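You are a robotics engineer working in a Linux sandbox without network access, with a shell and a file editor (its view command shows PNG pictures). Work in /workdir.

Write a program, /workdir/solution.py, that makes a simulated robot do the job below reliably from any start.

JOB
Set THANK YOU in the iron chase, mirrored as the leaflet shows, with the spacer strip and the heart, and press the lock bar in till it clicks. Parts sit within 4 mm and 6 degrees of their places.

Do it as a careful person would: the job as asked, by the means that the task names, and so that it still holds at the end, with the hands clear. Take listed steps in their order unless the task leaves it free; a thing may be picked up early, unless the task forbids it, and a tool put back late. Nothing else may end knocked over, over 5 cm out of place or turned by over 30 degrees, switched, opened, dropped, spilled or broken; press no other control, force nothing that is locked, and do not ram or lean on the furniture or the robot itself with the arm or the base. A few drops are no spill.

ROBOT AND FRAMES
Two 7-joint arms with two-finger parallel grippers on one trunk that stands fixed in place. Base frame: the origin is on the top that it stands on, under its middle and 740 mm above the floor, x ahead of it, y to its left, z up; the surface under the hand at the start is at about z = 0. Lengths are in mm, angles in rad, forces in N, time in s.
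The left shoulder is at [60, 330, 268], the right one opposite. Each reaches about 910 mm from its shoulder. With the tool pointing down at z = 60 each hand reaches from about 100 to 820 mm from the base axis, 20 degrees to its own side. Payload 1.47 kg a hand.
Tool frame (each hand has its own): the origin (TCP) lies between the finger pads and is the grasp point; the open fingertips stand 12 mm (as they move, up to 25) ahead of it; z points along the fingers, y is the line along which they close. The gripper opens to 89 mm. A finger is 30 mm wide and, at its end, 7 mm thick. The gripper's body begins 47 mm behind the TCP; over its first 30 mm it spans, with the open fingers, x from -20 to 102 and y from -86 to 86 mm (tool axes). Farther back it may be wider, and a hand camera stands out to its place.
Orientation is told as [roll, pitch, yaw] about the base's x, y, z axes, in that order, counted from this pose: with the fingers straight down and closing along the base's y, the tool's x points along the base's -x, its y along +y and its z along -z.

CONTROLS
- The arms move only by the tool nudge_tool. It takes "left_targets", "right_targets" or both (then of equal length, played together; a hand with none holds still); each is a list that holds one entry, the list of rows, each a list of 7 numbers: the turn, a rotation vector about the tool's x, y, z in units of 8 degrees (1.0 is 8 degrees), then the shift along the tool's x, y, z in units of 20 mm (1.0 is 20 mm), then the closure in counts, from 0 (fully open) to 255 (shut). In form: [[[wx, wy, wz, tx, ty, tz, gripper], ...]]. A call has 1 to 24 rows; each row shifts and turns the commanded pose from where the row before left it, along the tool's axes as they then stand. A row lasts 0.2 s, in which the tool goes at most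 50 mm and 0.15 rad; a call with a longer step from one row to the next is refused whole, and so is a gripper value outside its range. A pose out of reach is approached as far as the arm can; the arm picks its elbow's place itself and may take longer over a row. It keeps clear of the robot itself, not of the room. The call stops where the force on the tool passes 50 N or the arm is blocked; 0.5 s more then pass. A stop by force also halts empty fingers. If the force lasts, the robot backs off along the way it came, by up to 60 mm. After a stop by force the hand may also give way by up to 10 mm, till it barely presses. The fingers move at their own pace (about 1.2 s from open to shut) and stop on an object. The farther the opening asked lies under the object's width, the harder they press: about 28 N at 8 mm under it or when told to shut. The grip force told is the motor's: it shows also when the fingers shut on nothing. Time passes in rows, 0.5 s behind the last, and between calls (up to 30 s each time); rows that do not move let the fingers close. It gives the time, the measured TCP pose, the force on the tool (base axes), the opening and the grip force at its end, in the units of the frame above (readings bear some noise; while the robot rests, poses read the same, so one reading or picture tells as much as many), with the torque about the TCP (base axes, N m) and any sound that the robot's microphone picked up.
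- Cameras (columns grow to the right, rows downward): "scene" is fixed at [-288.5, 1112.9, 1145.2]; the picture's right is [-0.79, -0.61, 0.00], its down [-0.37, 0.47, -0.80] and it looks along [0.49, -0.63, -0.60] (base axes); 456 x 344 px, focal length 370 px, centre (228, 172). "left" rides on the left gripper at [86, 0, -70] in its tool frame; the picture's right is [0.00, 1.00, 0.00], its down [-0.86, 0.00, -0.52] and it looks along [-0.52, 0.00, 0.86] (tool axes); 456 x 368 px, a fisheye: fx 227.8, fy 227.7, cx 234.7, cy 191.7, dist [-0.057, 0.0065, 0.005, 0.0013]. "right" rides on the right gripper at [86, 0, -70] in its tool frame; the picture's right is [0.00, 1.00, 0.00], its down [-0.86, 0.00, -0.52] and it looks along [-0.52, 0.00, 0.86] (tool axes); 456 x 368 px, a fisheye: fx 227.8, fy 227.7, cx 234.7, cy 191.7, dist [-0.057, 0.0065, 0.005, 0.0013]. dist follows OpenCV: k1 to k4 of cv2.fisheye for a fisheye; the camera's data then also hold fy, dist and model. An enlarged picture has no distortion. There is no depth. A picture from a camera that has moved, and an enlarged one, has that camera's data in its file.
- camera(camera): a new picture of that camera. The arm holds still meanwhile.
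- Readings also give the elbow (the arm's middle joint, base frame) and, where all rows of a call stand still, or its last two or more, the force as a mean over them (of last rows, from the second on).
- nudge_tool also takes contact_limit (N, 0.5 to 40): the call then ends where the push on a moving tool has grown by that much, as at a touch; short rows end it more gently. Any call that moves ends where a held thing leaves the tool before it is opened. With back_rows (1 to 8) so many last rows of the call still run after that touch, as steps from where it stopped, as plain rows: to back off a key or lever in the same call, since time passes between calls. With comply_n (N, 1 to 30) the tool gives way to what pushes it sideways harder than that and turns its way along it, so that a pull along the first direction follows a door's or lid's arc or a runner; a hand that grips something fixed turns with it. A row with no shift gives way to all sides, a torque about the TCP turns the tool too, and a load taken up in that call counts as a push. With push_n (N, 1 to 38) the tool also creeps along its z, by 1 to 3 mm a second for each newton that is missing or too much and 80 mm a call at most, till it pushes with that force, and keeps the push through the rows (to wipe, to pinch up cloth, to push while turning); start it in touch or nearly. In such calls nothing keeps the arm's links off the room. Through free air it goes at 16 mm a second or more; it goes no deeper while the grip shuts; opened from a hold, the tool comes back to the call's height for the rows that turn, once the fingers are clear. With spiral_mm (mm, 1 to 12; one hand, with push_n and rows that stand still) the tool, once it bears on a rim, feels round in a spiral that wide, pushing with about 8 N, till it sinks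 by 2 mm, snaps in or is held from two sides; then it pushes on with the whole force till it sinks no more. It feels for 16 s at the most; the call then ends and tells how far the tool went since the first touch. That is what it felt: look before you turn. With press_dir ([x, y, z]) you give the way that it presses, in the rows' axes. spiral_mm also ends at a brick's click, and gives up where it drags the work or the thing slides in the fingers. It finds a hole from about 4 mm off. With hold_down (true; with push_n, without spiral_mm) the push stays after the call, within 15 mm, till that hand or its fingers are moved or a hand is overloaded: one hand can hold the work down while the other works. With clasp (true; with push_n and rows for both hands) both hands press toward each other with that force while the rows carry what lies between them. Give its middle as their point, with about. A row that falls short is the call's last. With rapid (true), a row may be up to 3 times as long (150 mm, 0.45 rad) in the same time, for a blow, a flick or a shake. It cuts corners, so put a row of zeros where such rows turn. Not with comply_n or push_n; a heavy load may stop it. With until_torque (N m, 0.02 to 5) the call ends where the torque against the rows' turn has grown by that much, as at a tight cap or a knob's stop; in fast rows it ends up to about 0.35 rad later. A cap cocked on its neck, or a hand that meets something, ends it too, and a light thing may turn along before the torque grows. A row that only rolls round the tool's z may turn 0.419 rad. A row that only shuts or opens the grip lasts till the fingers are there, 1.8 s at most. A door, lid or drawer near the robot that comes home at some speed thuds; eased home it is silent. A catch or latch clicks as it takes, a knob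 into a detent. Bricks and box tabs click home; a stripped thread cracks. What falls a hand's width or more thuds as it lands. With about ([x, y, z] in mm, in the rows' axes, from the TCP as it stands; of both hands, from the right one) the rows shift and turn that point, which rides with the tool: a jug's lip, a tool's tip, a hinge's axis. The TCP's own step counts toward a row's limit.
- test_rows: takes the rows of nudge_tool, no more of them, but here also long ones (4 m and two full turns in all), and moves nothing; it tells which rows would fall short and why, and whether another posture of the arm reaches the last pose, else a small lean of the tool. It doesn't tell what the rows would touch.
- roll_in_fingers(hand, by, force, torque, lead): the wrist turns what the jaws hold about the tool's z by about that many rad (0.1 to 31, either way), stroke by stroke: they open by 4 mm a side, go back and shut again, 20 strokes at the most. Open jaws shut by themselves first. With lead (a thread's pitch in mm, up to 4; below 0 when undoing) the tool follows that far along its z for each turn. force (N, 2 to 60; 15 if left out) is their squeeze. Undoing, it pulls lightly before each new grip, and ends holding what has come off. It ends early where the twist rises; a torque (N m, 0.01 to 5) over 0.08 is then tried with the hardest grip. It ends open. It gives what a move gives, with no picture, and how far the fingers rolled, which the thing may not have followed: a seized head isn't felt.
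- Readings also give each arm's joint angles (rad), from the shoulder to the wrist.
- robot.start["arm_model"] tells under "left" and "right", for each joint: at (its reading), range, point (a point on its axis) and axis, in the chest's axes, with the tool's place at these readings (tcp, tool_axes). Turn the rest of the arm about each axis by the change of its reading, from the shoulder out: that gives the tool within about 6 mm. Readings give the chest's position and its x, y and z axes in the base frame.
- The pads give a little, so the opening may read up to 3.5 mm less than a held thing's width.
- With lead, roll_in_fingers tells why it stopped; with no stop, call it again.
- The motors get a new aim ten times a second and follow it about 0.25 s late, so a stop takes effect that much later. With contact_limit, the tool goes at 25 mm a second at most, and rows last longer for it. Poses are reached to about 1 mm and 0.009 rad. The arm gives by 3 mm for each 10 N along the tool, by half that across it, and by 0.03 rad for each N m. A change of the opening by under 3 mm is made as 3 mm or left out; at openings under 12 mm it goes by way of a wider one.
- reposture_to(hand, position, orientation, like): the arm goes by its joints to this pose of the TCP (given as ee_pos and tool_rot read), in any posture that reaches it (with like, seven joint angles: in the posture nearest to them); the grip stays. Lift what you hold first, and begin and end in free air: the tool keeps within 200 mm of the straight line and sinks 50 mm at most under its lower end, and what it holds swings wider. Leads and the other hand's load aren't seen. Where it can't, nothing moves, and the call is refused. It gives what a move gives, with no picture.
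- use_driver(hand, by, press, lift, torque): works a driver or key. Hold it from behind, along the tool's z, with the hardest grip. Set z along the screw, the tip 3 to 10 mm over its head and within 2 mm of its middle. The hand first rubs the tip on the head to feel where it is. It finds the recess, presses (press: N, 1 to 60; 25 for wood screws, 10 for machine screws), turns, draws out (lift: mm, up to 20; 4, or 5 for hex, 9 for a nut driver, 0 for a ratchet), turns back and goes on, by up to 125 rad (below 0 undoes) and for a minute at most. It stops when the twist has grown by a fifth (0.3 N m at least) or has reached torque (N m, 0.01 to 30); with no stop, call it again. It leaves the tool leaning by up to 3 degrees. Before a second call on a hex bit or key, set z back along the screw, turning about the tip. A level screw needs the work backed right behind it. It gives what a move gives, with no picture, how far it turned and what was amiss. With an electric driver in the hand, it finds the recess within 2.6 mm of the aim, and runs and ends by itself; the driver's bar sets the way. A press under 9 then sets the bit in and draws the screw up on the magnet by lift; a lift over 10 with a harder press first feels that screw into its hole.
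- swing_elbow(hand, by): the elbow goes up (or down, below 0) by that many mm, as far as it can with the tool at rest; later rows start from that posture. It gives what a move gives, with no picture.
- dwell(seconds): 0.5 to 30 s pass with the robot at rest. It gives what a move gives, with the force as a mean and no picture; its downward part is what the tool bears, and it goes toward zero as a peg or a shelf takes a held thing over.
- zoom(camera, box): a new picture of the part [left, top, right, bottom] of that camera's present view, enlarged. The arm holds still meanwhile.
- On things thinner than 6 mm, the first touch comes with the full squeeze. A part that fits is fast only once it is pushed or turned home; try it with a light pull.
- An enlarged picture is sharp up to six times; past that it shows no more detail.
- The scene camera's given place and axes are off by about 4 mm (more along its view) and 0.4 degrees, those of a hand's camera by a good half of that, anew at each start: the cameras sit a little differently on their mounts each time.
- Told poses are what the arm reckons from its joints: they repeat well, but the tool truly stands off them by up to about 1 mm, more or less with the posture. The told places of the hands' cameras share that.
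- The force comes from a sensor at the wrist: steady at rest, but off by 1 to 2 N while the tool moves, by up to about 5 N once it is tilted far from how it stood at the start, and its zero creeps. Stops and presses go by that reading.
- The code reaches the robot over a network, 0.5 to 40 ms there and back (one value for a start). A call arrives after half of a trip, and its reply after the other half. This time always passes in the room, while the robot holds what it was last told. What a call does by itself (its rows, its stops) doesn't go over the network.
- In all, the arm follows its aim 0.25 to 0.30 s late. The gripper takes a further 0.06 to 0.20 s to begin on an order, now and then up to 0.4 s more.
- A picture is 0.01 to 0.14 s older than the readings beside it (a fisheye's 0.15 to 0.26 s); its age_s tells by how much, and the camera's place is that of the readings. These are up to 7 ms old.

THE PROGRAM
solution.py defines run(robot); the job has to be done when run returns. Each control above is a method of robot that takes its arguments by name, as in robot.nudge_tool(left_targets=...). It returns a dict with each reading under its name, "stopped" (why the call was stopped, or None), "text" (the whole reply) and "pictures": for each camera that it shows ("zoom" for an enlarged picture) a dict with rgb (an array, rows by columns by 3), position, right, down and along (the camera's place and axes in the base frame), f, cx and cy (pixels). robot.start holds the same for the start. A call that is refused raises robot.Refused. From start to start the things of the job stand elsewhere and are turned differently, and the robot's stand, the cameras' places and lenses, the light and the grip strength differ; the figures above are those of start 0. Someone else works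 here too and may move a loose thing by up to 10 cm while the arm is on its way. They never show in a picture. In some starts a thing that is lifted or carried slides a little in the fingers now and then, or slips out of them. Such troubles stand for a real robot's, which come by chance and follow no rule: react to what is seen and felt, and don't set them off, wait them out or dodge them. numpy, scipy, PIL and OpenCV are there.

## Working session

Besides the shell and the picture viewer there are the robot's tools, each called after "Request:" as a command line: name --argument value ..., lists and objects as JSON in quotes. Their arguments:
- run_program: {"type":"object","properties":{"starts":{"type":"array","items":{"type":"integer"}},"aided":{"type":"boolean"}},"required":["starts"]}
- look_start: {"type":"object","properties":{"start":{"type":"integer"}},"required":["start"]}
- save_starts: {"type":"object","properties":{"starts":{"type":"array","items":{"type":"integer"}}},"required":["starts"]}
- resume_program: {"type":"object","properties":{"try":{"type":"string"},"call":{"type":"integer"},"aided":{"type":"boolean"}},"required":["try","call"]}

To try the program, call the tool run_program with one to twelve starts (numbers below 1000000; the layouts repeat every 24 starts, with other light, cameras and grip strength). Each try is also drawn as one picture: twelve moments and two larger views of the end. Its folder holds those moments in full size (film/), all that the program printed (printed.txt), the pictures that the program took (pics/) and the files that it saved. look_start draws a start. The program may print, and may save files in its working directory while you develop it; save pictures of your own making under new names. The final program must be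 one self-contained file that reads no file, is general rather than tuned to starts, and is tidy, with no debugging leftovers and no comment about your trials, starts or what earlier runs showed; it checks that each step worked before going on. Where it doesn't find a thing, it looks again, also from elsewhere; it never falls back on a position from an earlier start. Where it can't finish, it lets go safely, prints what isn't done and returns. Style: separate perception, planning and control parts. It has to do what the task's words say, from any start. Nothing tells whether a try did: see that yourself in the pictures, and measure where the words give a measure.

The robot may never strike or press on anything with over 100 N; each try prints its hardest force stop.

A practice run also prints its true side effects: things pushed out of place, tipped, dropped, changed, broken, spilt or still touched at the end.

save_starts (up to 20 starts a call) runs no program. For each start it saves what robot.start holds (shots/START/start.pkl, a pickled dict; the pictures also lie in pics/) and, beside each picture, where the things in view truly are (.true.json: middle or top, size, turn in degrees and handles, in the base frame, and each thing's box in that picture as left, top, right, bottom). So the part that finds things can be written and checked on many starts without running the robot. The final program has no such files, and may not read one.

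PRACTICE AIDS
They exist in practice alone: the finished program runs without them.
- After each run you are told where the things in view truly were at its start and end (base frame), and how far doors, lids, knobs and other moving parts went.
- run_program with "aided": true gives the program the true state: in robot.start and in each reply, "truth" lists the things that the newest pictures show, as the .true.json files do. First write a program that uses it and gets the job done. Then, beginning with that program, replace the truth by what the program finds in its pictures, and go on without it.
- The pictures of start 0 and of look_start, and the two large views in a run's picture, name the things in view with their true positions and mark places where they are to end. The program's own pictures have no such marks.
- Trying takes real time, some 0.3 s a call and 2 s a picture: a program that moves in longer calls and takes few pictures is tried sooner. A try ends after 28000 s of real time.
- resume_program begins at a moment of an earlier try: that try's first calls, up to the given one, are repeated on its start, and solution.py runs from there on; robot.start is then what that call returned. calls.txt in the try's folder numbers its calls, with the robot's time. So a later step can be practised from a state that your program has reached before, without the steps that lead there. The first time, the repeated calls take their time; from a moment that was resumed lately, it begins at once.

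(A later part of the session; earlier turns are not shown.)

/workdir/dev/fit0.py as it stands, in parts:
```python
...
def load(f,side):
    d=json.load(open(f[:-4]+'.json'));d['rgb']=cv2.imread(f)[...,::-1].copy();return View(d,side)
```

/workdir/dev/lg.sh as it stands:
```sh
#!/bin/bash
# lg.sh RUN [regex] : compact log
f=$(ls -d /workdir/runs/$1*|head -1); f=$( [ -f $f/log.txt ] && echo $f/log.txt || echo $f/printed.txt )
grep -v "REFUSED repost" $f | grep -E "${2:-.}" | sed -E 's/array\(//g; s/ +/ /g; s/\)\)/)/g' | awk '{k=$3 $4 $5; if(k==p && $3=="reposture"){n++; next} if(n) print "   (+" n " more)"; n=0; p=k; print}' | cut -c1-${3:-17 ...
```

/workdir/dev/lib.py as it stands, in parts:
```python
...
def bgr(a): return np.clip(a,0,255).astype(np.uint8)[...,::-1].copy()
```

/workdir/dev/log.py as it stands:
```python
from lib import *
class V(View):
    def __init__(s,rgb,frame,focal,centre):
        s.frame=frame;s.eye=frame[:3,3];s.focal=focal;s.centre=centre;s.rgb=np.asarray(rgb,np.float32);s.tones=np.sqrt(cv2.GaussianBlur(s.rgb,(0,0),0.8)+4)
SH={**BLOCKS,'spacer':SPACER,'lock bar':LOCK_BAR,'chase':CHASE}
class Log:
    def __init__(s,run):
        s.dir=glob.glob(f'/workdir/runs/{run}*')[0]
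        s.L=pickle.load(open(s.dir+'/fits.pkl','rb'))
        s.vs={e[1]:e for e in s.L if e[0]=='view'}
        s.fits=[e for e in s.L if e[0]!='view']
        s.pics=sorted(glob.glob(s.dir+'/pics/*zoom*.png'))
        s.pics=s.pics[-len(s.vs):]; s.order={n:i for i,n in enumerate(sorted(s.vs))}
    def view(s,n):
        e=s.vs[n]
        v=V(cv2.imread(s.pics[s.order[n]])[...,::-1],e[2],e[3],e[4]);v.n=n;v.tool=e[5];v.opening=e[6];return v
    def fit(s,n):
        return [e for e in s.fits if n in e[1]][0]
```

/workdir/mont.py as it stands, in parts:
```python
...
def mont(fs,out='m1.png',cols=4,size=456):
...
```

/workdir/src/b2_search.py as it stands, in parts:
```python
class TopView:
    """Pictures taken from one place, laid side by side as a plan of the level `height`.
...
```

View /workdir/m1.png

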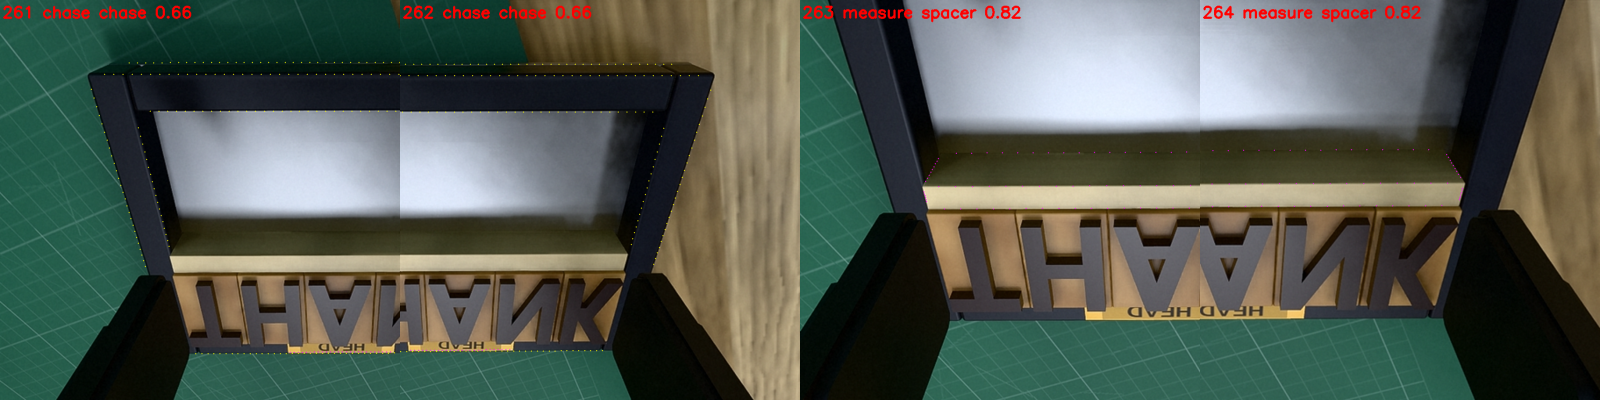

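```bash
cd /workdir && dev/lg.sh 017_start2 "measure [AK] |slipped|held K|PICK K|release A" ; grep -B1 -A3 "left the tool" runs/017_start1/printed.txt runs/017_start6/printed.txt | grep -c .; dev/lg.sh 017_start1 "measure H"; dev/lg.sh 017_start6 "measure (spacer|Y)" | head -6; cd dev; cat > t10.py <<'E'
from log import *
ims=[]
for r,n in (('017_start1',69),('017_start6',171),('017_start6',365),('017_start2',513),('017_start2',590),('017_start2',439)):
    L=Log(r);S=pickle.load(open(L.dir+'/states.pkl','rb'));st=[s for s in S if s['n']<n][-1]
    ns=[k for k in L.vs if st['n']<k<=n][:4];vs=[L.view(k) for k in ns];p=list(st['lost'].values())[0]
    print(r,n,st['lost'],vs[0].eye)
    top=TopView(vs,p[:2]-170,p[:2]+170);ims.append(bgr(top.rgb))
mont(ims,'/workdir/m1.png',3,450)
E
python3 t10.py
```

```text
#78 136s measure A True 0.92 (199.1,338.0,15.0 y-43.7 T14.5) true(200,338,15.3 y-43 T15) vs guess [-0.94 -0.54 -3.44 r[ 0.9 0.7 -0. ]]
#92 156s release A [-0.12 -0.32 8.84 r[-0.1 0.2 -0.1]] F [0.3 0.2 0.8]
#96 160s measure A False 0.53 (238.0,132.0,26.5 y-96.3 T7.6) true(238,136,25.4 y-95 T6) vs guess [4.88 -0.03 2.51 r[ 0.5 -4.9 -0.8]]
#300 327s measure A True 0.84 (237.9,136.9,25.0 y-94.9 T6.0) true(238,136,25.4 y-95 T6) vs guess [-3.03 6.30 9.11 r[ 8.2 -2. 1. ]]
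#312 348s release A [-385.98 9.08 70.39 r[ 5. 11. 91.1]] F [ 0. -0.6 -0.2]
#386 416s measure A True 0.93 (374.5,-1.2,17.6 y-1.4 T0.3) true(375,-2,18.4 y-1 T0) vs guess [-0.16 -0.21 -0.10 r[ 0.4 -0.3 -1.4]]
#400 437s release A [-1.05 0.12 4.05 r[-0.4 -0.1 0.1]] F [ 0.3 0.5 -0.5]
#404 441s measure A True 0.89 (238.2,136.4,24.8 y-94.7 T6.1) true(238,136,25.4 y-95 T6) vs guess [-0.39 -0.96 0.38 r[ 0. -1.1 0.3]]
#431 484s measure K False 0.32 (328.3,419.9,12.0 y174.4 T10.0) true(335,421,18.4 y163 T0) vs guess [2.12 -0.71 -2.14 r[-3.9 -2.4 12.3]]
#501 541s measure K True 0.94 (335.8,422.1,18.1 y162.7 T0.6) true(335,421,18.4 y163 T0) vs guess [-3.30 -4.26 3.63 r[-8.6 6.2 -0. ]]
#501 541s PICK K left cost 1.7 open 56.0 tuck 0 grasp [-1.2 0. 25.9] [ 0.96 0. -0.3 ] goal False
Again: the K slipped out.
#578 609s measure K True 0.94 (341.4,416.5,17.9 y155.1 T0.4) true(341,415,18.4 y155 T0) vs guess [-0.66 -4.89 7.31 r[-6.3 -0.8 -0. ]]
#578 609s PICK K left cost 0.0 open 40.0 tuck 0 grasp [ 0. 0. 27.4] [0. 1. 0.] goal (375.0,0.0,18.0 y0.0 T0.0)
Again: the K slipped out.
#651 668s measure K True 0.97 (383.0,286.0,17.9 y-127.5 T0.4) true(382,286,18.4 y-127 T0) vs guess [-3.45 1.21 -0.72 r[-0.3 0.2 -0.3]]
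#651 668s PICK K right cost 0.0 open 56.0 tuck 0 grasp [-5. 0. 25.2] [-1. 0. 0.] goal False
#657 677s held K 0.89 [-0.13 -0.74 -0.23 r[ 0.2 -0.7 -0.2]] w42.0
#672 695s measure K True 0.95 (243.9,193.4,25.4 y-95.2 T5.9) true(244,193,25.4 y-95 T6) vs guess [-0.06 0.20 0.14 r[-0.1 -0.4 -0.3]]
23
#58 107s measure H True 0.90 (373.4,119.0,17.2 y156.7 T0.2) true(375,117,18.4 y157 T0) vs guess [1.50 -3.22 3.30 r[-10.2 -4.8 -0.3]]
#121 173s measure H True 0.97 (357.6,120.2,18.1 y-3.2 T0.2) true(358,121,18.4 y177 T0) vs guess [1.84 0.47 10.06 r[-1.2 -0.9 -0.2]]
#139 196s measure H True 0.93 (225.5,129.9,22.0 y-6.9 T0.4) true(223,131,22.4 y173 T0) vs guess [-0.76 -0.44 -0.06 r[0.1 0.1 0.1]]
#159 269s measure spacer True 0.92 (408.7,-131.3,17.1 y52.5 T0.2) true(408,-132,17.0 y-128 T0) vs guess [1.28 0.05 0.10 r[-0. -0.2 0.1]]
#229 330s measure spacer True 0.93 (405.2,-259.6,17.2 y-103.0 T0.0) true(405,-259,17.0 y-103 T0) vs guess [-1.12 1.50 0.19 r[ 0. -0.2 -0.1]]
#272 386s measure spacer True 0.89 (146.6,-508.4,20.0 y167.0 T3.7) true(147,-507,20.0 y167 T4) vs guess [0.96 0.12 0.23 r[ 0.1 -0.6 -0.4]]
#276 396s measure Y True 0.95 (149.0,61.4,18.7 y-135.9 T0.7) true(148,61,18.4 y-136 T0) vs guess [-1.38 -0.83 -0.59 r[ 0.6 -0.8 -0.3]]
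#315 420s measure Y True 0.98 (375.4,-0.7,18.8 y90.3 T0.9) true(375,-1,18.4 y90 T0) vs guess [-0.33 -0.34 0.25 r[-0.2 -0.9 0.3]]
#354 443s measure Y True 0.97 (375.8,-0.1,18.8 y89.6 T1.1) true(375,0,18.4 y90 T0) vs guess [-0.30 -0.56 0.23 r[-0.4 -1.1 -0. ]]
017_start1 69 {'H': array([341.32, 122.2 ,  60.93])} [339.19 123.57 307.69]
017_start6 171 {'spacer': array([ 382.13, -334.24,   71.6 ])} [ 383.01 -332.47  310.71]
017_start6 365 {'Y': array([376.15,  -0.47,  73.48])} [375.2    2.45 309.99]
017_start2 513 {'K': array([336.82, 397.73,  62.49])} [336.24 396.95 313.64]
017_start2 590 {'K': array([380.34, 256.83,  63.19])} [379.84 257.16 314.34]
017_start2 439 {'K': array([330.45, 418.84,  13.97])} [329.47 417.92 315.44]
```

View /workdir/m1.png

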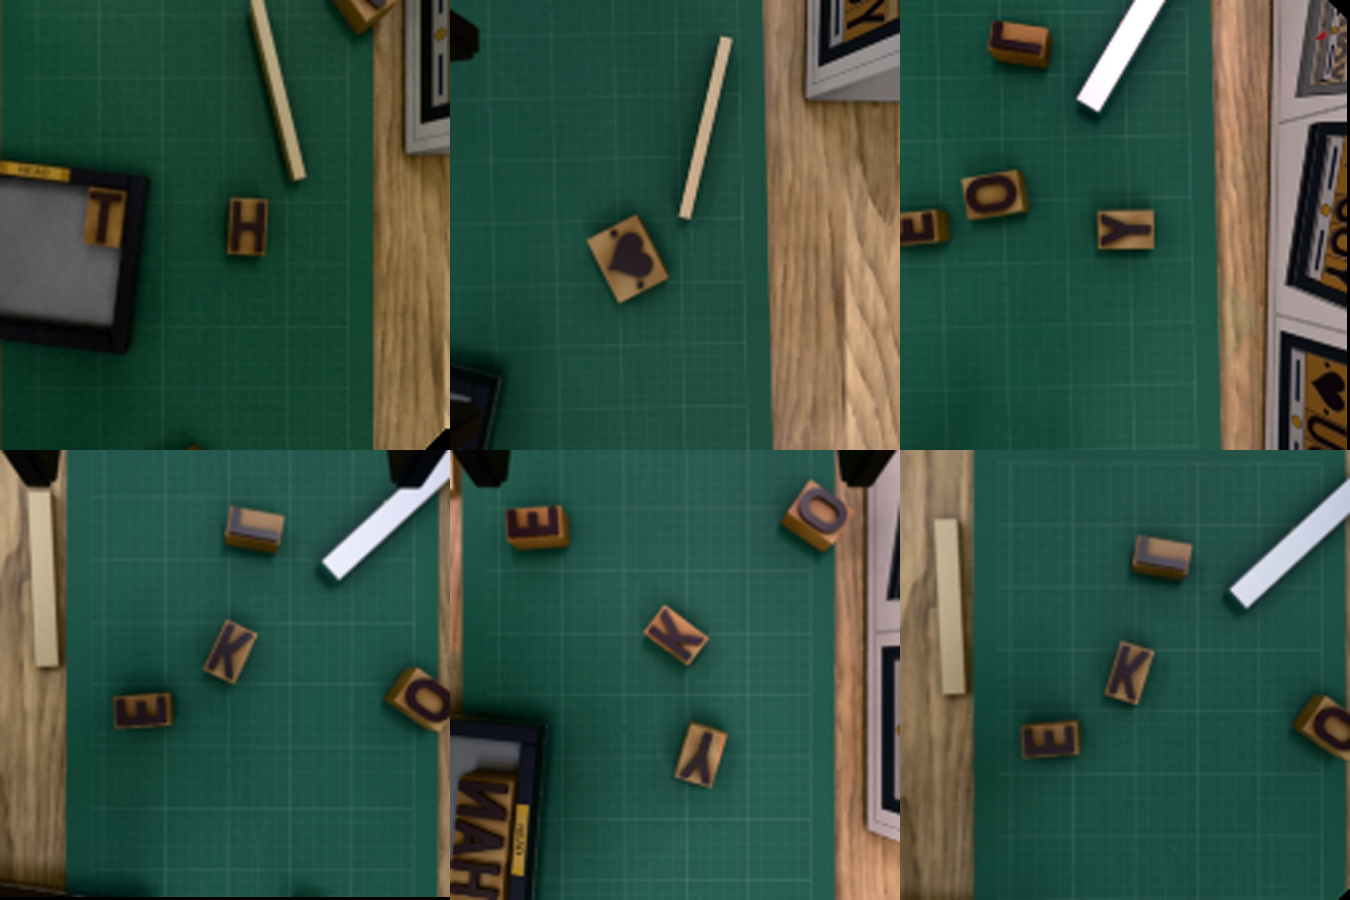

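```bash
cd /workdir && wc -l src/*.py dev/*.py && cat src/a_geometry.py src/b1_fitting.py
```

```text
   242 src/a_geometry.py
   287 src/b1_fitting.py
   440 src/b2_search.py
   111 src/c_kinematics.py
   386 src/d_planning.py
   117 src/e_control.py
   437 src/f_job.py
     6 dev/ed.py
    53 dev/fit0.py
    39 dev/geo1.py
    45 dev/geo2.py
    44 dev/geo3.py
    23 dev/geo4.py
   107 dev/hook.py
    20 dev/kin1.py
    29 dev/lib.py
    18 dev/log.py
    41 dev/plan.py
     5 dev/resume.py
    10 dev/t1.py
     8 dev/t10.py
     8 dev/t11.py
    13 dev/t2.py
    40 dev/t3.py
    16 dev/t4.py
    13 dev/t5.py
    11 dev/t6.py
     7 dev/t7.py
    10 dev/t8.py
    10 dev/t9.py
     7 dev/v.py
    24 dev/x_push.py
    21 dev/x_repost.py
     3 dev/x_resume.py
  2651 total
"""Sets THANK YOU, mirrored, in the iron chase and presses the lock bar home.

Lengths are in mm, angles in rad, poses are 4 x 4 matrices.  The file has five
parts: geometry and models, perception, planning, control, and the job itself.
"""
from contextlib import suppress
from copy import copy
from dataclasses import dataclass, field, replace
from functools import cache
from itertools import product

import cv2
import numpy as np
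from scipy.spatial.transform import Rotation

# =============================================================================
# Geometry and models
# =============================================================================

X, Y, Z = np.eye(3)
TOOL_DOWN = np.diag([-1.0, 1.0, -1.0])
CORNERS = np.array([(x, y, z) for x in (-1, 1) for y in (-1, 1) for z in (-1, 1)], float)


def rotation(vector):
    return cv2.Rodrigues(np.asarray(vector, float))[0]


def rotation_vector(matrix):
    return Rotation.from_matrix(matrix).as_rotvec()


def pose(position=(0, 0, 0), axes=np.eye(3)):
    result = np.eye(4)
    result[:3, :3], result[:3, 3] = axes, position
    return result


def turn(vector):
    return pose(axes=rotation(vector))


def inverse(frame):
    return pose(-frame[:3, :3].T @ frame[:3, 3], frame[:3, :3].T)


def apply(frame, points):
    return np.asarray(points, float) @ frame[:3, :3].T + frame[:3, 3]


def unit(vectors):
    return vectors / (np.linalg.norm(vectors, axis=-1, keepdims=True) + 1e-12)


def wrap(angle):
    return (angle + np.pi) % (2 * np.pi) - np.pi


def distance(a, b):
    """The shift and the angle between two poses."""
    return (np.linalg.norm(a[:3, 3] - b[:3, 3]),
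            np.linalg.norm(rotation_vector(a[:3, :3].T @ b[:3, :3])))


def tool_pose(position, yaw, pitch=0.0):
    """Fingers down; at yaw 0 the camera is on the robot's side of the hand."""
    return pose(position, rotation(yaw * Z) @ rotation(pitch * Y) @ TOOL_DOWN)


def heading(frame):
    return np.arctan2(frame[1, 0], frame[0, 0])


def upper_axis(frame):
    """Which of a frame's own six directions points up most."""
    k = np.argmax(abs(frame[2, :3]))
    return np.eye(3)[k] * np.sign(frame[2, k])


def raised(frame, height):
    return pose(max(height - frame[2, 3], 0) * Z) @ frame


def box(low, high):
    """A box is a pose and half its size."""
    return pose((np.array(low) + high) / 2), abs(np.array(high) - low) / 2


def placed(frame, boxes):
    return [(frame @ middle, half) for middle, half in boxes]


def grown(boxes, margin):
    return [(middle, half + margin) for middle, half in boxes]


def arc(x, y, radius, first, last, steps=8):
    angles = np.radians(np.linspace(first, last, steps + 1))
    return [(x + radius * np.cos(a), y + radius * np.sin(a)) for a in angles]


def heart_outline():
    t = np.linspace(2 * np.pi, 0, 28, endpoint=False)
    height = 13 * np.cos(t) - 5 * np.cos(2 * t) - 2 * np.cos(3 * t) - np.cos(4 * t)
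    return list(zip(17.1 * np.sin(t) ** 3, 1.15 * height + 2.5))


def rectangle(x0, y0, x1, y1):
    return [(x0, y0), (x1, y0), (x1, y1), (x0, y1)]


@dataclass(eq=False)
class Shape:
    """A box about its middle (x wide, y toward the head, z up).

    The face outlines, counter-clockwise and holes clockwise, stand `relief` above it.
    A `reversible` part looks the same when it is turned end for end.
    """
    name: str
    size: tuple
    face: list = field(default_factory=list)
    relief: float = 0.0
    reversible: bool = False
    bevel: float = 0.6

    def __post_init__(self):
        self.half = np.array(self.size) / 2
        self.face = [np.array(outline, float) for outline in self.face]
        self.boxes = [box(-self.half, self.half)]
        if self.relief:
            x, y, z = self.half - (2, 2.5, 0)
            self.boxes.append(box((-x, -y, z), (x, y, z + self.relief)))

    def corners(self, frame, margin=0.0):
        return apply(frame, CORNERS * (self.half + margin))


def block(name, width, *face, reversible=False):
    return Shape(name, (width, 42.0, 20.0), list(face), 3.3, reversible)


BLOCKS = {shape.name: shape for shape in (
    block("T", 27.0, [(-11.5, 18.5), (-11.5, 12.3), (-3.2, 12.3), (-3.2, -18.5), (3.2, -18.5),
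                      (3.2, 12.3), (11.5, 12.3), (11.5, 18.5)]),
    block("H", 28.0, [(-12, 18.5), (-12, -18.5), (-5.8, -18.5), (-5.8, -3.1), (5.8, -3.1),
                      (5.8, -18.5), (12, -18.5), (12, 18.5), (5.8, 18.5), (5.8, 3.1),
                      (-5.8, 3.1), (-5.8, 18.5)], reversible=True),
    block("A", 30.0, [(-3.4, 18.5), (-13, -18.5), (-6.5, -18.5), (-4.4, -10.5), (4.4, -10.5),
                      (6.5, -18.5), (13, -18.5), (3.4, 18.5)],
          [(0, 6.5), (2.9, -4.7), (-2.9, -4.7)]),
    block("N", 29.0, [(-12.5, 18.5), (-12.5, -18.5), (-5.4, -18.5), (6.3, 5.3), (6.3, -18.5),
                      (12.5, -18.5), (12.5, 18.5), (5.4, 18.5), (-6.3, -5.3), (-6.3, 18.5)],
          reversible=True),
    block("K", 26.0, [(-11, 18.5), (-1.6, 1.6), (-11, -18.5), (-4.3, -18.5), (2.2, -4.7),
                      (4.8, -4.7), (4.8, -18.5), (11, -18.5), (11, 18.5), (4.8, 18.5), (4.8, 3),
                      (-4.4, 18.5)]),
    block("Y", 28.5, [(-12.25, 18.5), (-3.3, -1.8), (-3.3, -18.5), (3.3, -18.5), (3.3, -1.8),
                      (12.25, 18.5), (5.5, 18.5), (0, 6.3), (-5.5, 18.5)]),
    block("O", 30.5, arc(0, 5.25, 13.25, 0, 180) + arc(0, -5.25, 13.25, 180, 360),
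          arc(0, 5.25, 7.05, 180, 0) + arc(0, -5.25, 7.05, 360, 180), reversible=True),
    block("U", 27.5, [(-11.75, 18.5)] + arc(0, -6.75, 11.75, 180, 360)
          + [(11.75, 18.5), (5.55, 18.5)] + arc(0, -6.75, 5.55, 360, 180) + [(-5.55, 18.5)]),
    block("heart", 53.5, heart_outline(), arc(21.45, 0, 2.5, 0, 315, 7),
          arc(-21.45, 0, 2.5, 0, 315, 7)),
    block("L", 22.5, [(3.05, 18.5), (3.05, -12.3), (-9.25, -12.3), (-9.25, -18.5),
                      (9.25, -18.5), (9.25, 18.5)]),
    block("E", 24.5, [(-10.25, 18.5), (-10.25, 12.3), (4.05, 12.3), (4.05, 3.1), (-7, 3.1),
                      (-7, -3.1), (4.05, -3.1), (4.05, -12.3), (-10.25, -12.3), (-10.25, -18.5),
                      (10.25, -18.5), (10.25, 18.5)]),
)}
SPACER = Shape("spacer", (140.0, 9.0, 18.0), reversible=True)
LOCK_BAR = Shape("lock bar", (138.0, 16.0, 21.0),
                 [rectangle(20, -2, 60, 2), rectangle(-60, -2, -20, 2)], reversible=True, bevel=2.0)
CHASE = Shape("chase", (168.0, 136.0, 19.0), [rectangle(-26.4, 57, 26.4, 66.8)])
STRIPS = (SPACER, LOCK_BAR)

BED = np.array([71.15, 55.15])          # half the room inside the chase
BED_Z = 4.0 - CHASE.half[2]             # its floor, from the chase's middle
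RIM_HEIGHT = 15.0                       # over the floor
RIM_BEVEL = 0.3
MAT_TOP = 8.0
# The leaflet's steps: lines from the head to the foot, each from right to left (mirrored).
LINES = ([BLOCKS[name] for name in "THANK"], [SPACER],
         [BLOCKS[name] for name in ("Y", "O", "U", "heart")], [LOCK_BAR])
STEPS = [shape for line in LINES for shape in line]
# What room is left in the full chase, along a line and across the lines.
PLAY = 2 * BED - (SPACER.size[0], sum(line[0].size[1] for line in LINES))

FINGER_HALF_WIDTH = 15.0
FINGER_THICKNESS = 7.0
FULLY_OPEN = 88.8
CAMERA_IN_TOOL = pose((86, 0, -70), np.array([[0, -0.857, -0.515], [1, 0, 0], [0, -0.515, 0.857]]))


def fingertip(opening):
    """How far the fingertips stand ahead of the TCP; their links swing on an arc."""
    return np.sqrt(55.0 ** 2 - (opening / 2 - 8.5) ** 2) - 30.4


def finger_boxes(opening):
    inner, tip, x = opening / 2, fingertip(opening), FINGER_HALF_WIDTH
    boxes = []
    for sign in (1, -1):
        boxes += [box((-x, sign * inner, tip - 17), (x, sign * (inner + FINGER_THICKNESS), tip)),
                  box((-x, sign * inner, tip - 42), (x, sign * (inner + 14), tip - 17)),
                  box((-19, sign * inner, -47), (19, sign * (inner + 36), tip - 38))]
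    return boxes


def hand_boxes(opening):
    """The fingers, and with 3 mm to spare the gripper's body, the camera and the wrist."""
    return finger_boxes(opening) + [box((-23, -89, -80), (23, 89, -44)),
                                    box((0, -45, -110), (105, 45, -44)),
                                    box((-50, -58, -260), (50, 58, -77))]


def neighbours(shape):
    """The parts to the right of a part in its line, and the lines above it."""
    k = [shape in line for line in LINES].index(True)
    return LINES[k][:LINES[k].index(shape)], LINES[:k]


def slot_of(shape):
    """A part's place in the chase, with all parts pushed to the head and to the right."""
    before, above = neighbours(shape)
    x = BED[0] - sum(other.size[0] for other in before) - shape.half[0] if shape.relief else 0.0
    y = BED[1] - sum(line[0].size[1] for line in above) - shape.half[1]
    return pose((x, y, BED_Z + shape.half[2]))


def chase_boxes():
    x, y, z = CHASE.half
    return [box((-x, -y, -z), (x, y, BED_Z))] + [
        wall for sign in (1, -1) for wall in (box((sign * BED[0], -y, -z), (sign * x, y, z)),
                                              box((-x, sign * BED[1], -z), (x, sign * y, z)))]


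def nearest_twin(shape, frame, reference):
    """Of the poses in which a part looks the same, the one nearest the reference."""
    axes = np.eye(3) if not shape.face else [Z] if shape.reversible else []
    return min([frame] + [frame @ turn(np.pi * axis) for axis in axes],
               key=lambda twin: distance(twin, reference)[1])


# =============================================================================
# Perception
# =============================================================================

class View:
    """An undistorted picture and the pose of the camera that took it."""

    def __init__(self, picture, mount_error=np.eye(4)):
        left, _, right = np.linalg.svd(np.c_[picture["right"], picture["down"], picture["along"]])
        self.frame = pose(picture["position"], left @ right) @ mount_error
        self.eye = self.frame[:3, 3]
        self.focal = picture["f"]
        self.centre = np.array([picture["cx"], picture["cy"]]) - 0.5
        self.rgb = np.asarray(picture["rgb"], np.float32)
        self.tones = np.sqrt(cv2.GaussianBlur(self.rgb, (0, 0), 0.8) + 4)

    def project(self, points):
        local = (points - self.eye) @ self.frame[:3, :3]
        return local[..., :2] / np.maximum(local[..., 2:], 1.0) * self.focal + self.centre

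    def shows(self, pixels, border=2):
        return ((pixels > border) & (pixels < np.array(self.rgb.shape[1::-1]) - 1 - border)).all(-1)

    def pixels_per_mm(self, point):
        return self.focal / max((point - self.eye) @ self.frame[:3, 2], 1.0)


def sample(image, pixels):
    return cv2.remap(image, pixels.astype(np.float32), None, cv2.INTER_LINEAR,
                     borderMode=cv2.BORDER_REPLICATE)


@dataclass
class Edges:
    """Points on a model's visible edges, each with the edge's direction.

    Where `polar` is set, the picture gets brighter toward the right of that direction.
    """
    points: np.ndarray
    tangents: np.ndarray
    polar: np.ndarray

    def __add__(self, other):
        return Edges(np.r_[self.points, other.points], np.r_[self.tangents, other.tangents],
                     np.r_[self.polar, other.polar])

    def __getitem__(self, chosen):
        return Edges(self.points[chosen], self.tangents[chosen], self.polar[chosen])


def line_edges(lines, spacing, margin=0.0, polar=False):
    points, tangents = [np.zeros((0, 3))], [np.zeros((0, 3))]
    for start, end in np.array(lines, float):
        length = np.linalg.norm(end - start)
        count = max(int((length - 2 * margin) / spacing), 1)
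        along = length / 2 + (np.arange(count) - (count - 1) / 2) * spacing
        tangents.append(np.tile(unit(end - start), (count, 1)))
        points.append(start + along[:, None] * tangents[-1])
    points = np.vstack(points)
    return Edges(points, np.vstack(tangents), np.full(len(points), polar))


def outline_edges(outlines, height, spacing, margin=0.0, polar=False):
    return line_edges([((*a, height), (*b, height)) for outline in outlines
                       for a, b in zip(outline, np.roll(outline, -1, 0))], spacing, margin, polar)


@cache
def sharp_box_edges(shape):
    """A box's edges, and the normals of the two faces that meet at each point."""
    edges, normals = line_edges([], 1), []
    for along in np.eye(3):
        for first, second in ((1, 1), (1, -1), (-1, 1), (-1, -1)):
            a, b = first * np.roll(along, 1), second * np.roll(along, 2)
            line = line_edges([((a + b - along) * shape.half, (a + b + along) * shape.half)],
                              min(shape.half @ along / 6, 5.0), 1 + shape.bevel)
            edges += line
            normals += [(a, b)] * len(line.points)
    return edges, np.array(normals)


def box_edges(shape, eye):
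    """The edges of a slightly rounded box, as they appear from the eye."""
    edges, normals = sharp_box_edges(shape)
    sight, corner = unit(eye - edges.points), normals.sum(1)
    facing = (normals * sight[:, None]).sum(2)
    bulge = unit(np.where(facing.min(1)[:, None] > 0, corner, np.cross(edges.tangents, sight)))
    bulge *= np.sign((bulge * corner).sum(1))[:, None]
    if shape is LOCK_BAR:       # its steel mirrors the table well before it curves out of sight
        bulge = unit(bulge + corner)
    points = edges.points + shape.bevel * (bulge - corner)
    shown = facing.max(1) > 0.25 if shape in STRIPS else (
        (facing.max(1) > 0.06) & ((facing.min(1) < 0) | (facing.min(1) > 0.08)))
    return Edges(points, edges.tangents, edges.polar)[shown]


@cache
def face_picture(shape, per_mm=8):
    """The shape's face from above, head up: 1 on the glyph, 0 beside it."""
    width, length = np.ceil(2 * shape.half[:2] * per_mm).astype(int)
    corners = [np.round(16 * per_mm * (shape.half[:2] + outline * (1, -1)) - 8).astype(np.int32)
               for outline in shape.face]
    return cv2.fillPoly(np.zeros((length, width), np.uint8), corners, 1, shift=4).astype(np.float32)


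def on_glyph(shape, points):
    pixels = 8 * (shape.half[:2] + points[None, :, :2] * (1, -1))
    return sample(face_picture(shape), pixels)[0] > 0.5


@cache
def face_edges(shape):
    return outline_edges(shape.face, shape.half[2], 2.0, 0.3, polar=shape is not CHASE)


def glyph_edges(shape, eye):
    """Where the dark, raised glyph borders on the bright body of its block."""
    edges = face_edges(shape)
    outward = np.cross(edges.tangents, Z)
    sight = eye - edges.points
    rise = shape.relief * sight / sight[:, 2:]
    wall_shows = (outward * sight).sum(1) > 0
    behind = edges.points + 0.7 * outward + np.where(wall_shows[:, None], rise, -rise)
    clear = ~on_glyph(shape, behind) & (abs(behind[:, :2]) < shape.half[:2] - 0.3).all(1)
    points = edges.points + np.outer(~wall_shows, shape.relief * Z)
    return Edges(points, edges.tangents, edges.polar)[clear]


@cache
def wall_edges(inner):
    """The top and the foot of the chase's outer or inner walls."""
    half = BED + RIM_BEVEL if inner else CHASE.half[:2] - RIM_BEVEL
    outline = np.array(rectangle(*-half, *half))[::-1 if inner else 1]
    return [outline_edges([outline], height, 3.0, 3.0, True)
            for height in (CHASE.half[2], -CHASE.half[2] + RIM_BEVEL)]


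def chase_edges(eye):
    """The chase is darker than what lies behind it, and its rim brighter than its walls."""
    edges = face_edges(CHASE)
    for inner in (False, True):
        top, foot = wall_edges(inner)
        lean = (np.cross(top.tangents, Z) * unit(eye - top.points)).sum(1)
        edges += top[lean < -0.15 * inner] + replace(top, tangents=-top.tangents)[lean > 0.08]
        if not inner:
            edges += foot[lean > 0]
    return edges


def face_shows(shape, eye):
    return bool(shape.face) and unit(eye - shape.half[2] * Z)[2] > 0.25


def visible_edges(shape, eye):
    if shape is CHASE:
        return chase_edges(eye)
    edges = box_edges(shape, eye)
    if face_shows(shape, eye) and not shape.relief:
        edges += face_edges(shape)
    elif face_shows(shape, eye):
        sight = eye - edges.points
        for height in shape.half[2] + np.array([0.0, 0.5, 1.0]) * shape.relief:
            ahead = np.maximum(height - edges.points[:, 2:], 0) / sight[:, 2:]
            clear = ~on_glyph(shape, edges.points + ahead * sight)
            edges, sight = edges[clear], sight[clear]
        edges += glyph_edges(shape, eye)
    return edges


def hidden(points, eye, boxes):
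    """Which of the points lie behind one of the boxes, each a pose and half its size."""
    result = np.zeros(len(points), bool)
    for frame, half in boxes:
        start = apply(inverse(frame), points)
        ray = apply(inverse(frame), eye) - start + 1e-9
        low, high = (-half - start) / ray, (half - start) / ray
        enter, leave = np.minimum(low, high).max(1), np.maximum(low, high).min(1)
        result |= (enter < leave) & (leave > 0) & (enter < 1)
    return result


def find_edges(view, edges, frame, reach):
    """Searches across each edge; gives the edge's normal, the offset in pixels and the contrast."""
    points = apply(frame, edges.points)
    pixels = view.project(points)
    along = unit(view.project(points + edges.tangents @ frame[:3, :3].T) - pixels)
    across = np.c_[-along[:, 1], along[:, 0]]
    step = max(reach / 12, 0.5)
    offsets = np.arange(-np.ceil(reach / step) - 2, np.ceil(reach / step) + 2.5) * step
    line = pixels[:, None] + across[:, None] * offsets[:, None]
    profile = sum(sample(view.tones, line + k * along[:, None]) for k in (-2.5, 0, 2.5)) / 3
    slope = profile[:, 4:] - profile[:, :-4] if step < 0.6 else profile[:, 3:-1] - profile[:, 1:-3]
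    contrast = np.where(edges.polar[:, None], slope @ np.array([0.8, 0.55, 0.2]),
                        np.linalg.norm(slope, axis=2))
    offsets = offsets[2:-2]
    peak = (contrast[:, 1:-1] >= contrast[:, :-2]) & (contrast[:, 1:-1] >= contrast[:, 2:])
    best = (peak * contrast[:, 1:-1] * np.exp(-(offsets[1:-1] / reach) ** 2)).argmax(1)
    rows = np.arange(len(best))
    before, top, after = (contrast[rows, best + k] for k in range(3))
    offset = offsets[best + 1] + step * np.clip(
        0.5 * (before - after) / (before - 2 * top + after - 1e-9), -1, 1)
    return across, offset, top * (peak[rows, best] & view.shows(pixels))


@dataclass
class Fit:
    frame: np.ndarray
    score: float        # the share of the model's edges that the pictures confirm
    count: int = 0      # how many edge points were in view

    @property
    def evidence(self):
        return self.count * (self.score - 0.5)


def edges_in_view(views, model, frame, boxes):
    seen = []
    for view in views:
        edges = model(apply(inverse(frame), view.eye))
        points = apply(frame, edges.points)
        edges = edges[view.shows(view.project(points)) & ~hidden(points, view.eye, boxes)]
        if len(edges.points) > 3:
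            seen.append((view, edges))
    return seen


def fit_edges(views, model, guess, reaches, slack=(10.0, 10.0, 10.0, 0.5, 0.5, 0.5), boxes=()):
    """Moves a model, within about `slack` of the guess, onto the edges in the pictures.

    `model` gives the edges for an eye in the model's frame; `reaches` are the search
    widths in mm, round by round; `boxes` may hide parts of it.
    """
    frame, stiffness = guess.copy(), np.diag(1 / np.square(slack))
    for count, reach in enumerate(reaches):
        if count % 3 == 0:
            seen = edges_in_view(views, model, frame, boxes)
            if not seen:
                return Fit(guess, 0.0)
        slopes, errors, weights = [], [], []
        for view, edges in seen:
            width = max(reach * view.pixels_per_mm(frame[:3, 3]), 1.5)
            across, offset, contrast = find_edges(view, edges, frame, width)
            points = apply(frame, edges.points)
            moved = view.project(points + 0.1 * frame[:3, :3].T[:, None]) - view.project(points)
            gradient = (moved * across).sum(2).T / 0.1
            slopes.append(np.c_[gradient, np.cross(edges.points, gradient)] / width)
            errors.append(offset / width)
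            weights.append(np.clip(contrast / 0.7 - 0.2, 0, 1) * (1 + edges.polar))
        slopes, errors, weights = np.vstack(slopes), np.hstack(errors), np.hstack(weights)
        drift = inverse(guess) @ frame
        drift = np.r_[drift[:3, 3], cv2.Rodrigues(drift[:3, :3])[0].ravel()]
        step = np.zeros(6)
        for _ in range(4):
            weighted = slopes.T * weights / (1 + ((errors - slopes @ step) / 0.35) ** 2)
            step = np.linalg.solve(weighted @ slopes + stiffness,
                                   weighted @ errors - stiffness @ drift)
        frame = frame @ pose(step[:3], rotation(step[3:]))
    confirmed = []
    for view, edges in seen:
        scale = view.pixels_per_mm(frame[:3, 3])
        _, offset, contrast = find_edges(view, edges, frame, max(1.5 * scale, 4.0))
        confirmed += list(np.clip(contrast / 0.4 - 0.3, 0, 1)
                          * np.exp(-(offset / max(0.5 * scale, 1.6)) ** 2))
    return Fit(frame, np.mean(confirmed), len(confirmed))


def fit_shape(views, shape, guess, reach=2.5, **options):
    marks = np.r_[shape.corners(guess), [guess[:3, 3]]]
    views = [view for view in views if view.shows(view.project(marks)).any()]
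    reaches = [*np.geomspace(reach, 0.6, 7), 0.6, 0.6]
    return fit_edges(views, lambda eye: visible_edges(shape, eye), guess, reaches, **options)


def camera_mount_error(view, tool, opening):
    """How the camera sits on its mount, from the outline of the open fingers; None if unclear."""
    y, tip = opening / 2, fingertip(opening)
    lines = np.array([((-14.3, y, tip - 24), (-14.3, y, tip - 4)),
                      ((-11.3, y, tip - 0.7), (11.3, y, tip - 0.7)),
                      ((13.5, y + 3, tip), (13.5, y + 6, tip)),
                      ((15, y + 7, tip - 4), (15, y + 7, tip - 15))])
    edges = line_edges([*lines[:, ::-1], *lines * (1, -1, 1)], 1.0, polar=True)
    fit = fit_edges([view], lambda eye: edges, tool, [7, 6, 5, 4, 3, 2, 1.5, 1, 0.7, 0.6, 0.5],
                    slack=(8, 8, 8, 0.006, 0.006, 0.006))
    if fit.score > 0.65:
        return inverse(view.frame) @ tool @ inverse(fit.frame) @ view.frame
```

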